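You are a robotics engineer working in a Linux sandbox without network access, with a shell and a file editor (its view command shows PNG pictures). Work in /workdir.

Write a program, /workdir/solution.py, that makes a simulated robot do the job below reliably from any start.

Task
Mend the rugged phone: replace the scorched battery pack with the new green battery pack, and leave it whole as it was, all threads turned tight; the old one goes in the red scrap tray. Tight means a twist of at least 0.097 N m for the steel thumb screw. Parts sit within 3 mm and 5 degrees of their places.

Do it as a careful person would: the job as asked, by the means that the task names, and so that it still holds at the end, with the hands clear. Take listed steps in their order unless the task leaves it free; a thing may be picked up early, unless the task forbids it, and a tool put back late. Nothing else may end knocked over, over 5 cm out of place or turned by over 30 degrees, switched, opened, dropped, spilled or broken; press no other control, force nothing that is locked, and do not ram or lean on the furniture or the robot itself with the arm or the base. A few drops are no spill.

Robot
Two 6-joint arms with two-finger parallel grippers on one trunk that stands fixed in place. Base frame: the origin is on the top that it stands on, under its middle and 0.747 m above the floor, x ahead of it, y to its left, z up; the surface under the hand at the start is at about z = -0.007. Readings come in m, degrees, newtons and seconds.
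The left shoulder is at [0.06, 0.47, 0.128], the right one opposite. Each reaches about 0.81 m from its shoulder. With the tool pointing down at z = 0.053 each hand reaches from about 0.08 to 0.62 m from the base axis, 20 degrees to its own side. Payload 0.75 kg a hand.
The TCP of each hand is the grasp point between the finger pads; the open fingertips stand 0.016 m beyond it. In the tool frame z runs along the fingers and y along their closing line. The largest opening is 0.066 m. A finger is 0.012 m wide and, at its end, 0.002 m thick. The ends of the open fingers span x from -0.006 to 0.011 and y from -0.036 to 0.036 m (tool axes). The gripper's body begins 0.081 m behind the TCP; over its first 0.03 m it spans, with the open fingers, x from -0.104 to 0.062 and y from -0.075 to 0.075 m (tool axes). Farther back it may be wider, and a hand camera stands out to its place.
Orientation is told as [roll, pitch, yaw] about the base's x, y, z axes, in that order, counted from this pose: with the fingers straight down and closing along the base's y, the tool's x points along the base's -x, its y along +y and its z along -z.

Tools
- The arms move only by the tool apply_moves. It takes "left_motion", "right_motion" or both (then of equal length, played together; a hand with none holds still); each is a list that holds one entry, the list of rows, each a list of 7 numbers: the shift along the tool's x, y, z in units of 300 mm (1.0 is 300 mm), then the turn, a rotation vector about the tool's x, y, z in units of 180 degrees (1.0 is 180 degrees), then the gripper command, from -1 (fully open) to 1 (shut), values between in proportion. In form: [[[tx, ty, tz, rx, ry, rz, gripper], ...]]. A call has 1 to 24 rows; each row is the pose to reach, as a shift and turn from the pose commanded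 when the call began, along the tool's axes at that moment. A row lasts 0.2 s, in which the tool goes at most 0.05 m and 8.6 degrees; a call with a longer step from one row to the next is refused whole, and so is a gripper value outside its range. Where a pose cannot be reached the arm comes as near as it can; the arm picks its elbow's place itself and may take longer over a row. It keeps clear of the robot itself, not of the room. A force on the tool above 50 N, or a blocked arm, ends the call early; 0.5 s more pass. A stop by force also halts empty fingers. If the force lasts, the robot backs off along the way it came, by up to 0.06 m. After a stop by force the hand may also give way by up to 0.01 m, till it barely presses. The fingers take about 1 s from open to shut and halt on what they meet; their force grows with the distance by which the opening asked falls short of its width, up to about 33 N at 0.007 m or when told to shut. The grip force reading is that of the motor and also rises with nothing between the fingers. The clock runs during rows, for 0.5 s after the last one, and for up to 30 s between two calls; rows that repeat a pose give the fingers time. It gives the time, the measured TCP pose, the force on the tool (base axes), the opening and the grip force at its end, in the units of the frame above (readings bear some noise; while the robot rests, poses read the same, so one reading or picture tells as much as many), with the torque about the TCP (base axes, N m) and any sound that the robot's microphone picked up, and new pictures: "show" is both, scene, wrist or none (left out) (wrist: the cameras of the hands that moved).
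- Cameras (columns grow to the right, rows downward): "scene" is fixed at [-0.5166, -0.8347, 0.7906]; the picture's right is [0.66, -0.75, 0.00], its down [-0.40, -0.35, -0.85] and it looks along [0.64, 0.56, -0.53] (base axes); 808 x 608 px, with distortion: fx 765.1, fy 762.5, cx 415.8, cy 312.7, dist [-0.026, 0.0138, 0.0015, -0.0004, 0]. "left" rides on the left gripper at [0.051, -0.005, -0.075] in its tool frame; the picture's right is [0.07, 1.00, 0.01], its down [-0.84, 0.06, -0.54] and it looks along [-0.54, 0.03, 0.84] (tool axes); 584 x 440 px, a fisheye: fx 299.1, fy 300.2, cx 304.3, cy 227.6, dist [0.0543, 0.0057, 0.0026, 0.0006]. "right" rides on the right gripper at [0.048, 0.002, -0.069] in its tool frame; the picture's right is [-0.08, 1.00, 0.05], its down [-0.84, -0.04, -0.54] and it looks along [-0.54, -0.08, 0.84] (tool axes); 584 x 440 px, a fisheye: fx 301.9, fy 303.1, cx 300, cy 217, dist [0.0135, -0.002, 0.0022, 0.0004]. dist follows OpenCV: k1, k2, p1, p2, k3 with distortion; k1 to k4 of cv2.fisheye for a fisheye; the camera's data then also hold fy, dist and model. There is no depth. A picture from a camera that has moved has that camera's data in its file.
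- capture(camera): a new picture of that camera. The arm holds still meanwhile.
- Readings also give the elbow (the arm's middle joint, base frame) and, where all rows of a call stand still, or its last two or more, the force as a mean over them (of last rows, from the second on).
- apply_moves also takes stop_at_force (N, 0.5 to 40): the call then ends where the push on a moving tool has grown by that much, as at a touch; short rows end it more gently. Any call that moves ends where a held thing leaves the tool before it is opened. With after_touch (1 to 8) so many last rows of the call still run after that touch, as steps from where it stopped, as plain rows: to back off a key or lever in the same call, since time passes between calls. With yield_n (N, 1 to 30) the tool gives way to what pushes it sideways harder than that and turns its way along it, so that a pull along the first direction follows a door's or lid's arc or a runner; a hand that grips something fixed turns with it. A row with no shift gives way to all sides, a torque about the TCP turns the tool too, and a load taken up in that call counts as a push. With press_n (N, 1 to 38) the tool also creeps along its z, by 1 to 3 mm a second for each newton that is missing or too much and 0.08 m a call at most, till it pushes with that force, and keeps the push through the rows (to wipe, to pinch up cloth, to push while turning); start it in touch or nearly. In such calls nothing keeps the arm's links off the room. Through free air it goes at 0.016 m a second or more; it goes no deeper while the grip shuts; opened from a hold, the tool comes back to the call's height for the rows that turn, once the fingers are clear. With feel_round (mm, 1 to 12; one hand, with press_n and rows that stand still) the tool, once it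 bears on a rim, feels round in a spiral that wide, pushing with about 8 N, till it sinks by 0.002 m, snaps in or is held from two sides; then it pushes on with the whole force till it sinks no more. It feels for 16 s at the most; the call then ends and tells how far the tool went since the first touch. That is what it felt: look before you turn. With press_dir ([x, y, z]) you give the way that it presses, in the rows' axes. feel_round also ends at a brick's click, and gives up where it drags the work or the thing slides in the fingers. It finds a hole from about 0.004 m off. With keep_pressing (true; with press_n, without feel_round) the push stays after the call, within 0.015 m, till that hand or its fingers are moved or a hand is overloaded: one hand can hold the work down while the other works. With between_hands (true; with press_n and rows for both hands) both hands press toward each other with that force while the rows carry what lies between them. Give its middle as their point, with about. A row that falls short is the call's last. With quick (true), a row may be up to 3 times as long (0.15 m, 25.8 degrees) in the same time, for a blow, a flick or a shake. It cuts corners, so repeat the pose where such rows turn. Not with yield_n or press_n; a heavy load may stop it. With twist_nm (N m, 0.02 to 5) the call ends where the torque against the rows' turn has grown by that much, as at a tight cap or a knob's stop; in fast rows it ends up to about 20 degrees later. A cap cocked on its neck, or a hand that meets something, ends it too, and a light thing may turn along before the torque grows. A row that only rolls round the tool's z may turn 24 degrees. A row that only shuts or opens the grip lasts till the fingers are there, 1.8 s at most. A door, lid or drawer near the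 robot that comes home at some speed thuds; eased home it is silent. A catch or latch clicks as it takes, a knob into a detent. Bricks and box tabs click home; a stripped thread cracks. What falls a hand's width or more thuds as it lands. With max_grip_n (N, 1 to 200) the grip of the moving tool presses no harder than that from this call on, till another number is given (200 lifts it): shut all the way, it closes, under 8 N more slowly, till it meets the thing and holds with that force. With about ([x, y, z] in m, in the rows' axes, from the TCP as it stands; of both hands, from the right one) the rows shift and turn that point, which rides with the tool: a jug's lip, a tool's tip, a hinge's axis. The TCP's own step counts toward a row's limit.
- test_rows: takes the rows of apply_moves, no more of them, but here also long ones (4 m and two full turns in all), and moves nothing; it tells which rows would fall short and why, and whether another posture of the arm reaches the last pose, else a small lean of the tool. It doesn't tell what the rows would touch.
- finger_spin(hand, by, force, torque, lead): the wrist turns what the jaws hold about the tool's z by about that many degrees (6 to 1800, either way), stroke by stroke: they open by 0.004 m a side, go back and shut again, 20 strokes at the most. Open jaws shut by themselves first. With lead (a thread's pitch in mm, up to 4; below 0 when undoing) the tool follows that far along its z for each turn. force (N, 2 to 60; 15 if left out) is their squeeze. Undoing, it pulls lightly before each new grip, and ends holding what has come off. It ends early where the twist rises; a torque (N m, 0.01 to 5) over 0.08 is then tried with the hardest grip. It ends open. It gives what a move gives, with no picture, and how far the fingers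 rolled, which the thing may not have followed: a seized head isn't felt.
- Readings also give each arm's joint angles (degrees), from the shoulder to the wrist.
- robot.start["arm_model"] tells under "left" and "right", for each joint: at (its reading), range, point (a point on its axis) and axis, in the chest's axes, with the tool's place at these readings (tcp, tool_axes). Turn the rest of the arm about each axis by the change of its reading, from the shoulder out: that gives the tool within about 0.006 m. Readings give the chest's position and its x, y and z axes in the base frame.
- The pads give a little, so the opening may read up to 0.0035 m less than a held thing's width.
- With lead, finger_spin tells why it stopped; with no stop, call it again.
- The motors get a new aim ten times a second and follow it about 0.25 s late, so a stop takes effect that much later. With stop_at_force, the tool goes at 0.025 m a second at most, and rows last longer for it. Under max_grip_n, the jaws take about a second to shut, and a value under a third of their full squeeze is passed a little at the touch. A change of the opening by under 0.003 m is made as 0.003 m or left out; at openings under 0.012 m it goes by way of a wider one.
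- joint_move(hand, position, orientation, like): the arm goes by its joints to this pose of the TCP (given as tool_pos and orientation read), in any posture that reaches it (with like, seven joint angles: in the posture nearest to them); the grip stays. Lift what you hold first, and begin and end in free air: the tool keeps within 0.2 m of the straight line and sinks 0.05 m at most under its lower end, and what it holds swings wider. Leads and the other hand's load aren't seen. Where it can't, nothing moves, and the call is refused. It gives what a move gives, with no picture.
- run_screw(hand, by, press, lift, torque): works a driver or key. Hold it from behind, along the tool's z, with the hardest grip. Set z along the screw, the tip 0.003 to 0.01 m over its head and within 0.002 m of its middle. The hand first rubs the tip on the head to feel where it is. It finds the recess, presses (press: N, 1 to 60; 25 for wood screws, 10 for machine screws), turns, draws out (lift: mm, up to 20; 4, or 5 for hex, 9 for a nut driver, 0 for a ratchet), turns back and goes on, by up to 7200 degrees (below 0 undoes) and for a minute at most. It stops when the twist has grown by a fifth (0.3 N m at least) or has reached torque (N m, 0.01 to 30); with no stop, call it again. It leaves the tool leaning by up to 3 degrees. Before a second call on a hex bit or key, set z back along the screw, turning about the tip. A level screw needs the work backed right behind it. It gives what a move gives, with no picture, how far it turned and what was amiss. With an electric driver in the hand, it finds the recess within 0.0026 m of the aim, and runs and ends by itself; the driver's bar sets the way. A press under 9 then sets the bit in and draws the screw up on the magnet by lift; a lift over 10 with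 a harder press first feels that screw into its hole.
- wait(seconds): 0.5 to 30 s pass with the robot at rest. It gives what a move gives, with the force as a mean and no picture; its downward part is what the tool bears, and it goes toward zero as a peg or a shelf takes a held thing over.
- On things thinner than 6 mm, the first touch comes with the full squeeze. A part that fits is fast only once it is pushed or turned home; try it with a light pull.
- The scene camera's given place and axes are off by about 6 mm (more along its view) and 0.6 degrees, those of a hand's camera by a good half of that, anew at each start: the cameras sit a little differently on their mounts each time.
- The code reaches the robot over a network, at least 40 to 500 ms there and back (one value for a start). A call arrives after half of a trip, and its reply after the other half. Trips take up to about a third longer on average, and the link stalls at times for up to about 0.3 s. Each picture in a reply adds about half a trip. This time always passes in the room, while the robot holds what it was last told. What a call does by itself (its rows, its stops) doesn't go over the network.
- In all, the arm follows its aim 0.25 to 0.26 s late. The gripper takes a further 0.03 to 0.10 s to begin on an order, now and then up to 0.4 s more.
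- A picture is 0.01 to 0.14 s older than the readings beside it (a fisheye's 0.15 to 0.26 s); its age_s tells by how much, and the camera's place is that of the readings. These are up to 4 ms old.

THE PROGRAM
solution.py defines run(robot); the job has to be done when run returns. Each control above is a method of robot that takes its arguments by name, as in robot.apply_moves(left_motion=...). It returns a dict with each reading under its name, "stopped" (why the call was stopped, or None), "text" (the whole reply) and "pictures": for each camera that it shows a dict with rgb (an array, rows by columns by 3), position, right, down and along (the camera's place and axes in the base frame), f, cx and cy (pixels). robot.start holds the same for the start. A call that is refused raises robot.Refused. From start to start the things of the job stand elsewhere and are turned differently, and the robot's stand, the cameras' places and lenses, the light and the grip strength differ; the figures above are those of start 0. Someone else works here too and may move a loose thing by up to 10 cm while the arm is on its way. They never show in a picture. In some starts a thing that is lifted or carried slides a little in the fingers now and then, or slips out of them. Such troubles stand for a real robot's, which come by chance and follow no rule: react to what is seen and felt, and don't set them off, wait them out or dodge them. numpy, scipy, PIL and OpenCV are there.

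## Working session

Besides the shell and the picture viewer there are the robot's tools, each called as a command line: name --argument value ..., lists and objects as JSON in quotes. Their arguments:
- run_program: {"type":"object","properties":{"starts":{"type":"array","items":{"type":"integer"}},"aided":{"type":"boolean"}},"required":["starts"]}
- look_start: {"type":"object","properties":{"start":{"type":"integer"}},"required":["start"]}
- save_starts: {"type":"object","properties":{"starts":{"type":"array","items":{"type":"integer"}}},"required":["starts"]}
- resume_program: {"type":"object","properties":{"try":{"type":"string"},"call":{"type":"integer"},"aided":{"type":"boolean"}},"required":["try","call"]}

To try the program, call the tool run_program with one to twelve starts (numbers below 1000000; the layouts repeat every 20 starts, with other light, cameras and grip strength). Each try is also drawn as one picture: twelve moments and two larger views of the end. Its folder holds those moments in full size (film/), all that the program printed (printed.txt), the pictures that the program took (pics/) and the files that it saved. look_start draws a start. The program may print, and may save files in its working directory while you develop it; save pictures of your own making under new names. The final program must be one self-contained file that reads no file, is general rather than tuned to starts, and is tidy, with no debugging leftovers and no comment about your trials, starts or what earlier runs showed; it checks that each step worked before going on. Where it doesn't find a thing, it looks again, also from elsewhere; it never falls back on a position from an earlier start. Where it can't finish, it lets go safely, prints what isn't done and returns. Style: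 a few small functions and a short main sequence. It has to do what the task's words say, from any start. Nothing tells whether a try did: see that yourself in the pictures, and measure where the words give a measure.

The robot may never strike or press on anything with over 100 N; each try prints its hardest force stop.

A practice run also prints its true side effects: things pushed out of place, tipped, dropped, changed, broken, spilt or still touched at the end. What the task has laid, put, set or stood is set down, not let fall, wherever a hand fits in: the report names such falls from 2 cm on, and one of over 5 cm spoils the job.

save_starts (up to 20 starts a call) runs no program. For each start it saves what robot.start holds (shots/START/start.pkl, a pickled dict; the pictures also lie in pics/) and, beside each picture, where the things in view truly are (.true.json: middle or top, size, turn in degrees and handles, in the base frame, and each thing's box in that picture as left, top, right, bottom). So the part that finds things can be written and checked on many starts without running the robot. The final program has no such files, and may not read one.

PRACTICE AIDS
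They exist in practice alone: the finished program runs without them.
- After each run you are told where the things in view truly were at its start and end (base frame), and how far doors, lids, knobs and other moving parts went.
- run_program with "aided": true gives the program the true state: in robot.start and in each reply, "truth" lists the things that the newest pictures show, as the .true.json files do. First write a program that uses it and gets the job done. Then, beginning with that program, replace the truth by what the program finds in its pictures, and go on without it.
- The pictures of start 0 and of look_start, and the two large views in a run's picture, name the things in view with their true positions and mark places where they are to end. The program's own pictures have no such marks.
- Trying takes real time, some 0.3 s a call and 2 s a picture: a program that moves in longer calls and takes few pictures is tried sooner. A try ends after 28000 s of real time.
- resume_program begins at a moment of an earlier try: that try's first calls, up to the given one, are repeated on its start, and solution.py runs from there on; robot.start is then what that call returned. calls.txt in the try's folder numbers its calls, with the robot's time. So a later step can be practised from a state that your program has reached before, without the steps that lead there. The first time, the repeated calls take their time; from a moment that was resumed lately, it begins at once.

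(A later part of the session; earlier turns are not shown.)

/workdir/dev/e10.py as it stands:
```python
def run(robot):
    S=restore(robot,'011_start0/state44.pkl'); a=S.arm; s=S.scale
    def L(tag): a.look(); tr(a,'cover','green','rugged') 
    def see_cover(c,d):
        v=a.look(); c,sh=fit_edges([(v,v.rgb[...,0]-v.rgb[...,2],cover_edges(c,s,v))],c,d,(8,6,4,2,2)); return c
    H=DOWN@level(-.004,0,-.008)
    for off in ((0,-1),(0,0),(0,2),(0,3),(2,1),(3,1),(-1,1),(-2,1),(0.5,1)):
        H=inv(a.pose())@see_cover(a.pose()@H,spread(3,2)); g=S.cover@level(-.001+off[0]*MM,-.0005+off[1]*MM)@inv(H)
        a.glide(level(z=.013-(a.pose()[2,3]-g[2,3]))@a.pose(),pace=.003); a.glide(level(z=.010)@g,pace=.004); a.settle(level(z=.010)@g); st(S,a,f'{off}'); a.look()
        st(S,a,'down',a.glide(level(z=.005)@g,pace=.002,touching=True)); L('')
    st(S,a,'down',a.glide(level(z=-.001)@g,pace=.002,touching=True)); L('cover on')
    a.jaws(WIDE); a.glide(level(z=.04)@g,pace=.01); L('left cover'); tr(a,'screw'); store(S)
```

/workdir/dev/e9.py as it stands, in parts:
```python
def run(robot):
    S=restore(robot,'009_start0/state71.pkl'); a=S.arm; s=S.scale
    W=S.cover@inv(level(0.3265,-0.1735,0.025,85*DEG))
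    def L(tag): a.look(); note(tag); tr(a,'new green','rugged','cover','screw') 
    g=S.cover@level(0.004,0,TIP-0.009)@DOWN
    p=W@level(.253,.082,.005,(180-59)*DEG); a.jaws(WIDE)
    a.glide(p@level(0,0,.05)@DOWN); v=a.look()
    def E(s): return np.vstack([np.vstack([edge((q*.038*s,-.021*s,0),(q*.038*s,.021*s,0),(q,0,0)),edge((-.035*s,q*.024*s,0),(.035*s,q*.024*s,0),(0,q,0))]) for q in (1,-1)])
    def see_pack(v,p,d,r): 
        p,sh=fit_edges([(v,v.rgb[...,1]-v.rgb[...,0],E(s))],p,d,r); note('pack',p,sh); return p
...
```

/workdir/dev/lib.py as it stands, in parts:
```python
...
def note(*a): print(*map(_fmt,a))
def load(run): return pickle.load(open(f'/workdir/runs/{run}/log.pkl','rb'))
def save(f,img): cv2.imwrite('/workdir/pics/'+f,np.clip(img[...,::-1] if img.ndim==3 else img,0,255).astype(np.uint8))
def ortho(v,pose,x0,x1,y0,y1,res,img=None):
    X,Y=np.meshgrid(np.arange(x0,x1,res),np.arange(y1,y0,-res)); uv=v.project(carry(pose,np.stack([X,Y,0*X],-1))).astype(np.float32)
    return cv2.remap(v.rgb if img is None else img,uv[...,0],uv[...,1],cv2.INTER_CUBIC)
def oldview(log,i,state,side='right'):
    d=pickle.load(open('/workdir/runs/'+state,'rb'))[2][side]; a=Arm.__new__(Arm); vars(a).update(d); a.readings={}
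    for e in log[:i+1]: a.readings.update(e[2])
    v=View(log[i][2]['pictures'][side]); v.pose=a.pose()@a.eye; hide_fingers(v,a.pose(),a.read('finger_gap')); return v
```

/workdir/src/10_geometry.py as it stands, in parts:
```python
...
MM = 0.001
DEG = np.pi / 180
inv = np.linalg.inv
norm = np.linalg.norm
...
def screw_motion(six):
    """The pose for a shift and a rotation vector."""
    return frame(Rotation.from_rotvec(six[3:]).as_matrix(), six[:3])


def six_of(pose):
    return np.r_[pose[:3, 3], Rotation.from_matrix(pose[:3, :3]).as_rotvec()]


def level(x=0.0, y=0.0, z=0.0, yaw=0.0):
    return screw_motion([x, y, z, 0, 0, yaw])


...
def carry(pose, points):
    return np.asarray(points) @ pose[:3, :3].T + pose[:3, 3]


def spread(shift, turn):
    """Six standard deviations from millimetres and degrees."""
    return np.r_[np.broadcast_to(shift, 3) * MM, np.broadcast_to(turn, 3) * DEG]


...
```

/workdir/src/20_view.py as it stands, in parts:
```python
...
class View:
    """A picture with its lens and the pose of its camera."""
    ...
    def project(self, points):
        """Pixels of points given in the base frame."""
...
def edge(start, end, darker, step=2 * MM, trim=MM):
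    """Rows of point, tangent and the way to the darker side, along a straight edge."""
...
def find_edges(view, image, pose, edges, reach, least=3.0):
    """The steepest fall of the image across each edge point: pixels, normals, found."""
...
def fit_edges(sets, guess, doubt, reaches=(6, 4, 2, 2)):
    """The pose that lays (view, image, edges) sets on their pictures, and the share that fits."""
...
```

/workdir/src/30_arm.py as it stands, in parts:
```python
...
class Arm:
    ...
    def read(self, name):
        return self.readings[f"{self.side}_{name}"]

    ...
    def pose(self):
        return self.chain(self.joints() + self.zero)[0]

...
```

View /workdir/pics/m.png

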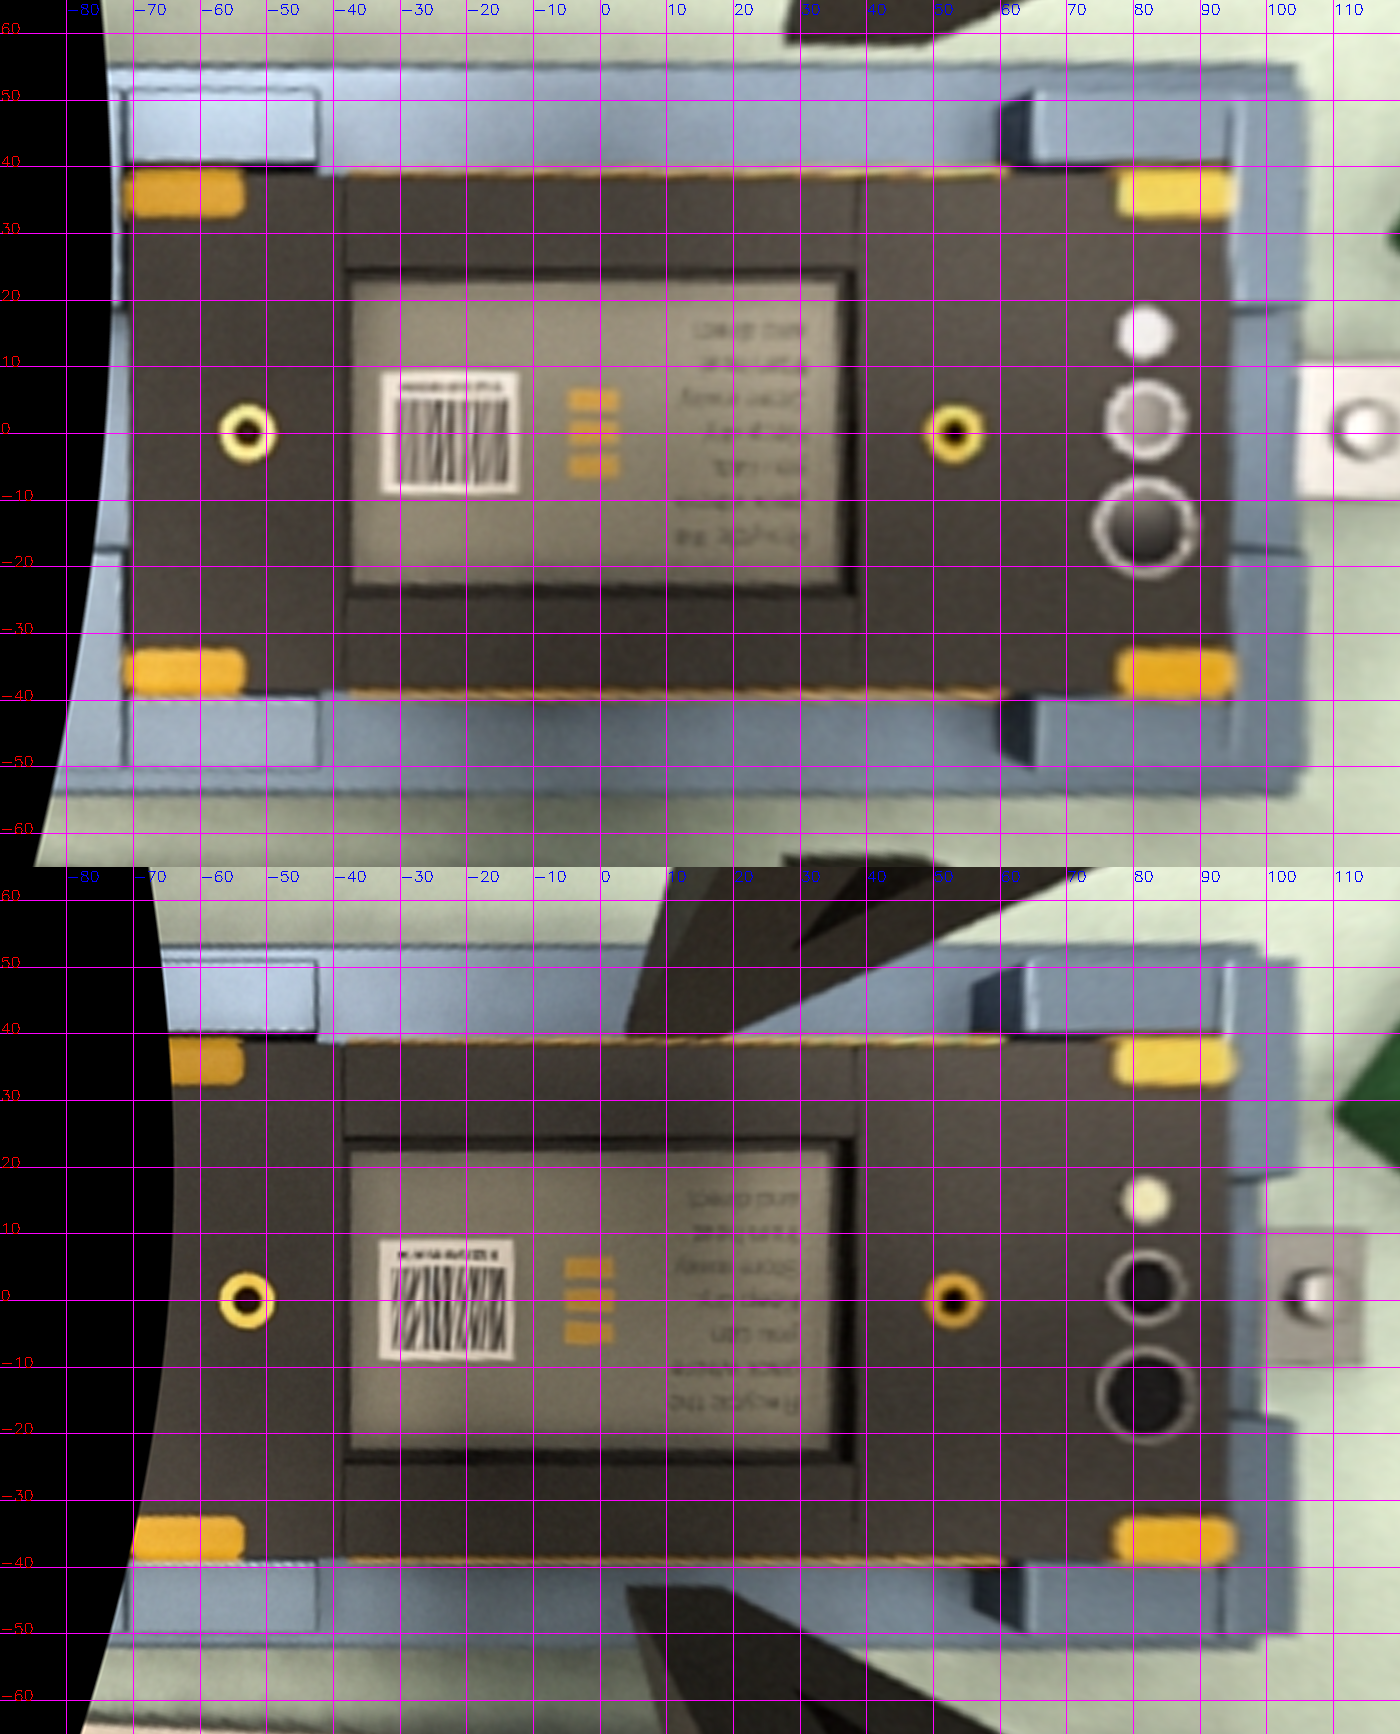

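View /workdir/pics/lay.png

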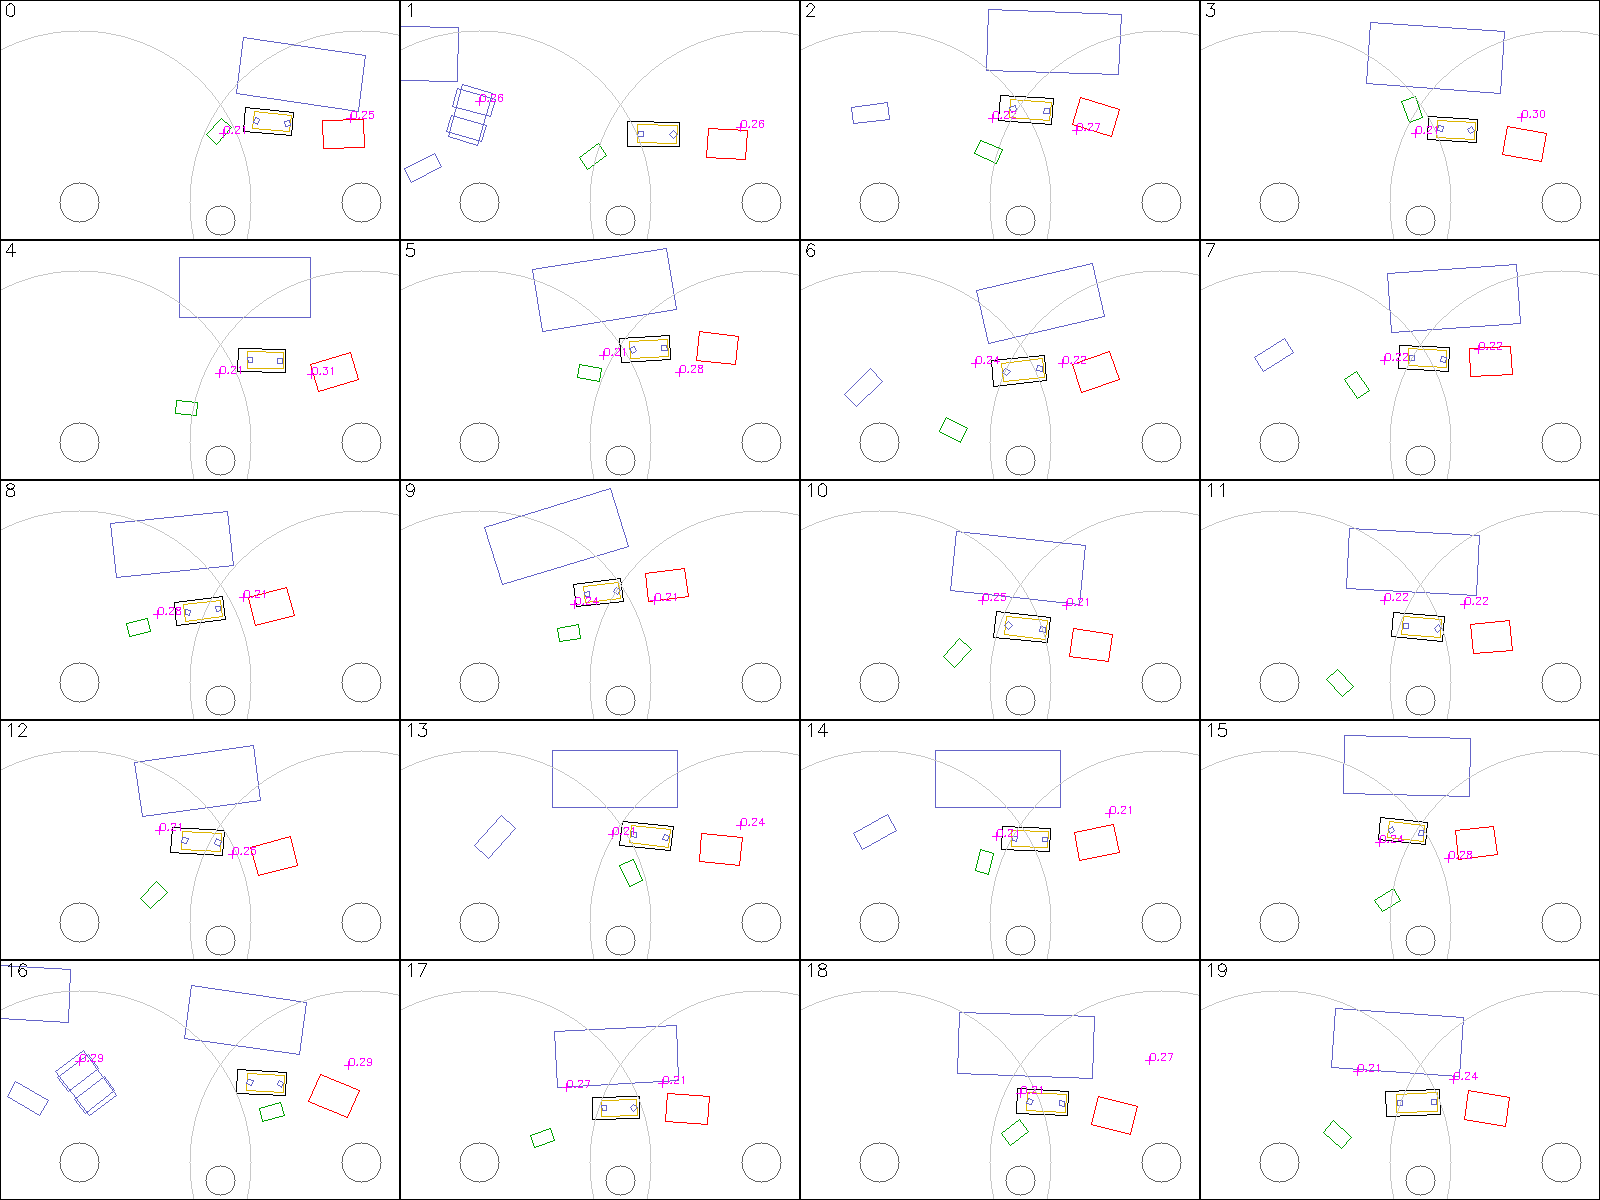

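```bash
cd /workdir && cat > /tmp/c.py <<'E'
exec(open('/workdir/dev/lib.py').read())
import json
im=np.full((900,900,3),255,np.uint8); im2=im.copy()
P=lambda c:(int(350+200*np.log((c[0]+8)/(c[1]+8))),int(250-200*np.log((c[2]+8)/(c[1]+8))))
for s in range(20):
    st=pickle.load(open(f'/workdir/shots/{s}/start.pkl','rb'))
    for cam in ('scene','left','right'):
        v=View(st['pictures'][cam]); th=json.load(open(glob.glob(f'/workdir/shots/{s}/pics/*{cam}.true.json')[0]))['things']
        o=ortho(v,np.eye(4),.08,.3,-.35,.4,.004).reshape(-1,3); o=o[o.sum(1)>0]; o=o[o.sum(1)>np.percentile(o.sum(1),60)]; tab=np.median(o,0)
        cv2.circle(im,P(tab),3,(0,0,0),-1)
        for t in th:
            if 'box' not in t: continue
            l,tp,r,b=t['box']; c=v.rgb[max(tp,0):b,max(l,0):r].reshape(-1,3)
            if len(c)<50: continue
            q=np.log((c+8)/tab)
            if 'green' in t['name']: k=q[:,1]-np.maximum(q[:,0],q[:,2]); col=(0,160,0)
            elif 'tray' in t['name']: k=q[:,0]-q[:,1]; col=(255,0,0)
            elif 'cover' in t['name']: k=q[:,0]-q[:,2]; col=(220,180,0)
            else: continue
            m=np.median(c[k>0.6*np.percentile(k,97)],0)
            cv2.circle(im,P(m),3,col,-1 if cam!='scene' else 1); cv2.circle(im2,P(m*tab.mean()/tab),3,col,-1 if cam!='scene' else 1)
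for i in (im,im2):
    for k in np.arange(-3,3,.5):
        cv2.line(i,(int(350+200*k),0),(int(350+200*k),900),(200,200,200)); cv2.line(i,(0,int(250-200*k)),(900,int(250-200*k)),(200,200,200)); cv2.putText(i,str(k),(int(350+200*k),12),0,.4,(0,0,0)); cv2.putText(i,str(k),(0,int(250-200*k)),0,.4,(0,0,0))
save('m.png',np.hstack([im[:700,:750],im2[:700,:750]]))
E
python3 /tmp/c.py
```

```text
(no output)
```

View /workdir/pics/m.png

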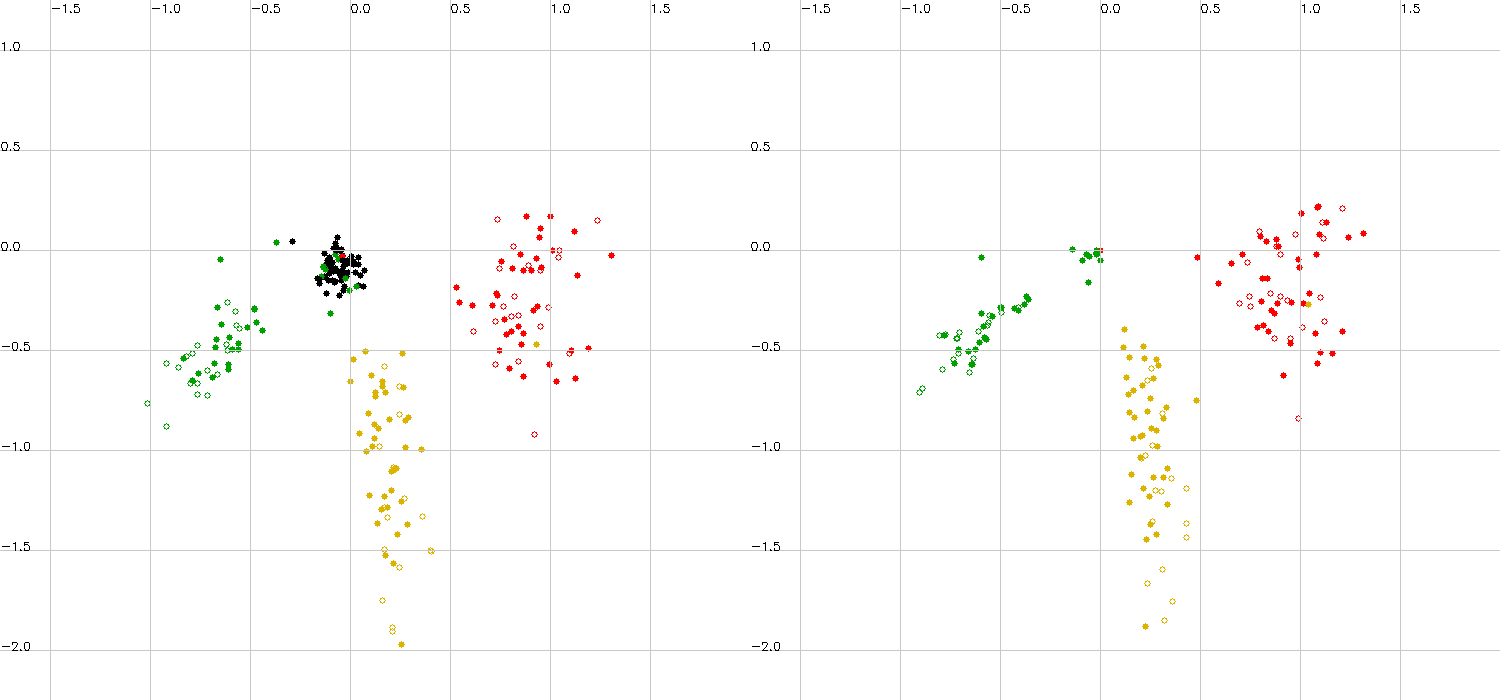

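```bash
cd /workdir && cat > /tmp/d.py <<'E'
exec(open('/workdir/dev/lib.py').read())
ST='009_start0/state71.pkl'; S=pickle.load(open('/workdir/runs/'+ST,'rb'))[0]; s=S['scale']
L10,L11,L9=load('010_start0'),load('011_start0'),load('009_start0')
V={('10',i):oldview(L10,i,ST) for i in (5,35,37,41,43,33,15,30,13)}; V.update({('11',i):oldview(L11,i,ST) for i in (3,10,12,17,19,22,26,44)}); V.update({('9',i):oldview(L9,i,ST) for i in (69,71)})
pickle.dump({k:(v.lens,v.pose,v.clear) for k,v in V.items()},open('/tmp/views.pkl','wb'))
def ring(x,r,sg):
    t=np.linspace(0,2*np.pi,16,endpoint=False); c,n=np.cos(t),np.sin(t); return np.c_[x+r*c,r*n,0*t,-n,c,0*t,sg*c,sg*n,0*t]
def model(q):
    ro,ri,x0,x1,x2,x3,y0,y1,ys,zs,zb=q*MM
    E=[ring(e*.053,ro,1) for e in (1,-1)]+[ring(e*.053,ri,-1) for e in (1,-1)]
    for g in (1,-1):
        for a,b,A,B in ((x0,x1,-.070,-.055),(x2,x3,.079,.094)):
            E+=[edge((A,g*y0,zb),(B,g*y0,zb),(0,-g,0)),edge((A,g*y1,zb),(B,g*y1,zb),(0,g,0)),edge((a,g*.033,zb),(a,g*.039,zb),(-1,0,0),MM*.99),edge((b,g*.033,zb),(b,g*.039,zb),(1,0,0),MM*.99)]
        E.append(edge((-.035,g*ys,zs),(.058,g*ys,zs),(0,g,0),4*MM))
    E=np.vstack(E); E[:,:3]*=s; return E
def bundle(model,q,views,poses,img,prior):
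    for w in (5,3,2):
        F=[find_edges(v,img(v),P,model(q) if model.__code__.co_argcount==1 else model(q,v,P),w) for v,P in zip(views,poses)]
        def f(x):
            r=[(x[:len(q)]-q)*.1]
            for k,(v,P,(h,n,g,_)) in enumerate(zip(views,poses,F)):
                six=x[len(q)+6*k:][:6]*MM; E=model(x[:len(q)]) if model.__code__.co_argcount==1 else model(x[:len(q)],v,P)
                r+=[np.sum((v.project(carry(P@screw_motion(six),E[g,:3]))-h[g])*n[g],1), six_of(inv(P0[k])@P@screw_motion(six))/prior*.3]
            return np.concatenate(r)
        if w==5: P0=list(poses)
        r=least_squares(f,np.r_[q,np.zeros(6*len(views))],loss='cauchy',f_scale=w/5); q=r.x[:len(q)]; poses=[P@screw_motion(r.x[len(q)+6*k:][:6]*MM) for k,P in enumerate(poses)]
    print(q,np.median(abs(r.fun))); return q,poses
P=S['cover']@level(z=-.011*s); vs=[V[k] for k in (('10',5),('10',35),('10',37),('11',22),('9',69),('9',71))]
q=np.array([4.2,2,-71.5,-53.5,77.3,95.3,32.5,39.7,40,-2,0.]); img=lambda v:v.rgb[...,0]-v.rgb[...,2]
ps=[fit_edges([(v,img(v),model(q))],P,spread(3,1),(8,5,3))[0] for v in vs]
q,ps=bundle(model,q,vs,ps,img,spread(3,.3))
for p in ps: note(inv(P)@p)
def pack(q,v,P):
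    size=np.array([q[0],q[1],12])*MM*s; r=q[2]*MM; eye=carry(inv(P),v.pose[:3,3]); E=[]
    for out in np.array([(1,0,0),(-1,0,0),(0,1,0),(0,-1,0)],float):
        al=np.cross([0,0,1],out); half=abs(out)@size/2; ln=abs(al)@[.076,.048,0]/2-.004
        c=out*(half-r)+[0,0,-r if eye@out<abs(out)@[.076,.048,0]/2 else r-size[2]]
        n=np.cross(c-eye,al); n/=norm(n); n*=np.sign(n@out)
        E.append(edge(c+r*n-ln*al,c+r*n+ln*al,out,step=.00201))
    return np.vstack(E)
img=lambda v:150*np.log((v.rgb[...,1]+25)/(np.maximum(v.rgb[...,0],v.rgb[...,2])+25))
W=S['cover']@inv(level(0.3265,-0.1735,0.025,85*DEG)); A=level(.2632,.0772,.0075,117.8*DEG)
vs=[V[k] for k in (('10',41),('10',43),('11',3),('11',10),('11',17),('11',22))]
gs=[W@level(.296,.003,.005,137*DEG),A,A,A,S['cover']@level(z=.008),ps[3]@level(z=.008*s)]
q=np.array([76,48,2.]); pp=[fit_edges([(v,img(v),pack(q,v,g))],g,spread([5,5,2],[.3,.3,3]),(14,8,5,3))[0] for v,g in zip(vs,gs)]
for g,p in zip(gs,pp): note('r=2',inv(g)@p)
q,pp=bundle(pack,q,vs,pp,img,spread([3,3,1],[.3,.3,3]))
for g,p in zip(gs,pp): note(inv(g)@p)
for r in (0,1,2,3):
  for v,g in zip(vs,gs): p,sh=fit_edges([(v,img(v),pack([76,48,r],v,g))],g,spread(10,5),(14,8,5,3,2)); note(r,inv(g)@p,sh)
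save('m.png',np.vstack([np.hstack([V[k].rgb*(0.4+0.6*V[k].clear[...,None])+[0,0,80]*(1-V[k].clear[...,None]) for k in (('11',17),('10',37))]),np.hstack([np.repeat(img(V[k])[...,None]*2+60,3,2) for k in (('11',17),('10',43))])]))
E
python3 /tmp/d.py
```

```text
[  4.1932   1.6704 -71.8157 -53.5675  77.8994  95.1216  32.5746  39.7496  40.6482  -2.422   -0.5324] 0.15053764087222615
<0.3 1.3 0.8|-0.0 -0.3 0.0>
<-0.4 -0.4 0.3|-0.0 -0.1 -0.1>
<0.2 -0.1 0.7|0.0 -0.2 -0.0>
<-0.1 1.0 0.7|-0.1 -0.3 -0.0>
<-0.6 0.3 0.2|-0.1 -0.1 -0.1>
<0.1 0.6 -0.0|0.1 -0.1 0.1>
r=2 <3.6 3.3 2.1|-0.0 0.1 -0.0>
r=2 <-1.1 2.1 0.1|-0.0 0.0 8.6>
r=2 <0.5 -0.0 1.2|0.0 0.2 0.0>
r=2 <-0.1 -1.0 1.5|-0.1 0.2 -0.3>
r=2 <-0.8 -0.7 1.4|-0.1 0.6 -0.3>
r=2 <-0.6 -0.2 1.8|-0.0 0.2 -0.1>
[76.4053 48.6101  3.3198] 0.10092248159707662
<3.9 3.3 1.9|-0.1 0.1 -0.0>
<-1.3 2.1 -0.4|-0.0 0.8 8.8>
<0.6 0.1 1.3|-0.2 0.1 -0.0>
<0.0 -1.0 1.8|-0.3 0.1 -0.3>
<-0.6 -0.8 2.2|-0.1 1.5 -0.2>
<-0.4 -0.3 1.9|-0.1 0.2 -0.1>
0 <4.1 3.3 0.6|-0.3 1.8 -0.0> 1
0 <1.1 2.6 -2.3|-2.4 1.5 8.7> 0.4327
0 <1.0 0.0 -0.4|-0.1 0.9 0.0> 1
0 <0.1 -1.0 -0.1|-0.4 0.0 -0.3> 1
0 <-0.5 -0.7 0.3|-0.2 1.5 -0.2> 0.963
0 <-0.5 -0.2 0.3|-0.2 0.6 -0.1> 1
1 <4.0 3.3 1.6|-0.3 1.7 -0.0> 1
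1 <-1.1 2.6 -1.1|-5.2 1.5 8.8> 0.4615
1 <0.8 0.0 0.5|-0.1 0.9 0.0> 1
1 <0.0 -1.0 0.7|-0.4 0.2 -0.3> 1
1 <-0.6 -0.7 1.1|-0.2 1.6 -0.2> 0.963
1 <-0.5 -0.2 1.1|-0.2 0.8 -0.1> 1
2 <3.8 3.3 2.6|-0.3 1.6 -0.0> 1
2 <-2.9 2.2 -0.2|-3.4 1.3 8.8> 0.4808
2 <0.6 0.0 1.4|-0.1 0.9 0.0> 1
2 <-0.1 -0.9 1.5|-0.4 0.3 -0.3> 1
2 <-0.6 -0.7 1.9|-0.2 1.8 -0.2> 0.9753
2 <-0.5 -0.2 2.0|-0.3 0.9 -0.1> 1
3 <3.7 3.3 3.6|-0.3 1.5 -0.0> 1
3 <-3.4 2.3 0.7|-3.9 1.3 8.8> 0.4808
3 <0.4 -0.0 2.3|-0.1 0.9 0.0> 1
3 <-0.2 -0.9 2.3|-0.4 0.5 -0.3> 1
3 <-0.7 -0.7 2.7|-0.1 2.0 -0.2> 0.9506
3 <-0.5 -0.2 2.9|-0.3 1.1 -0.1> 1
```

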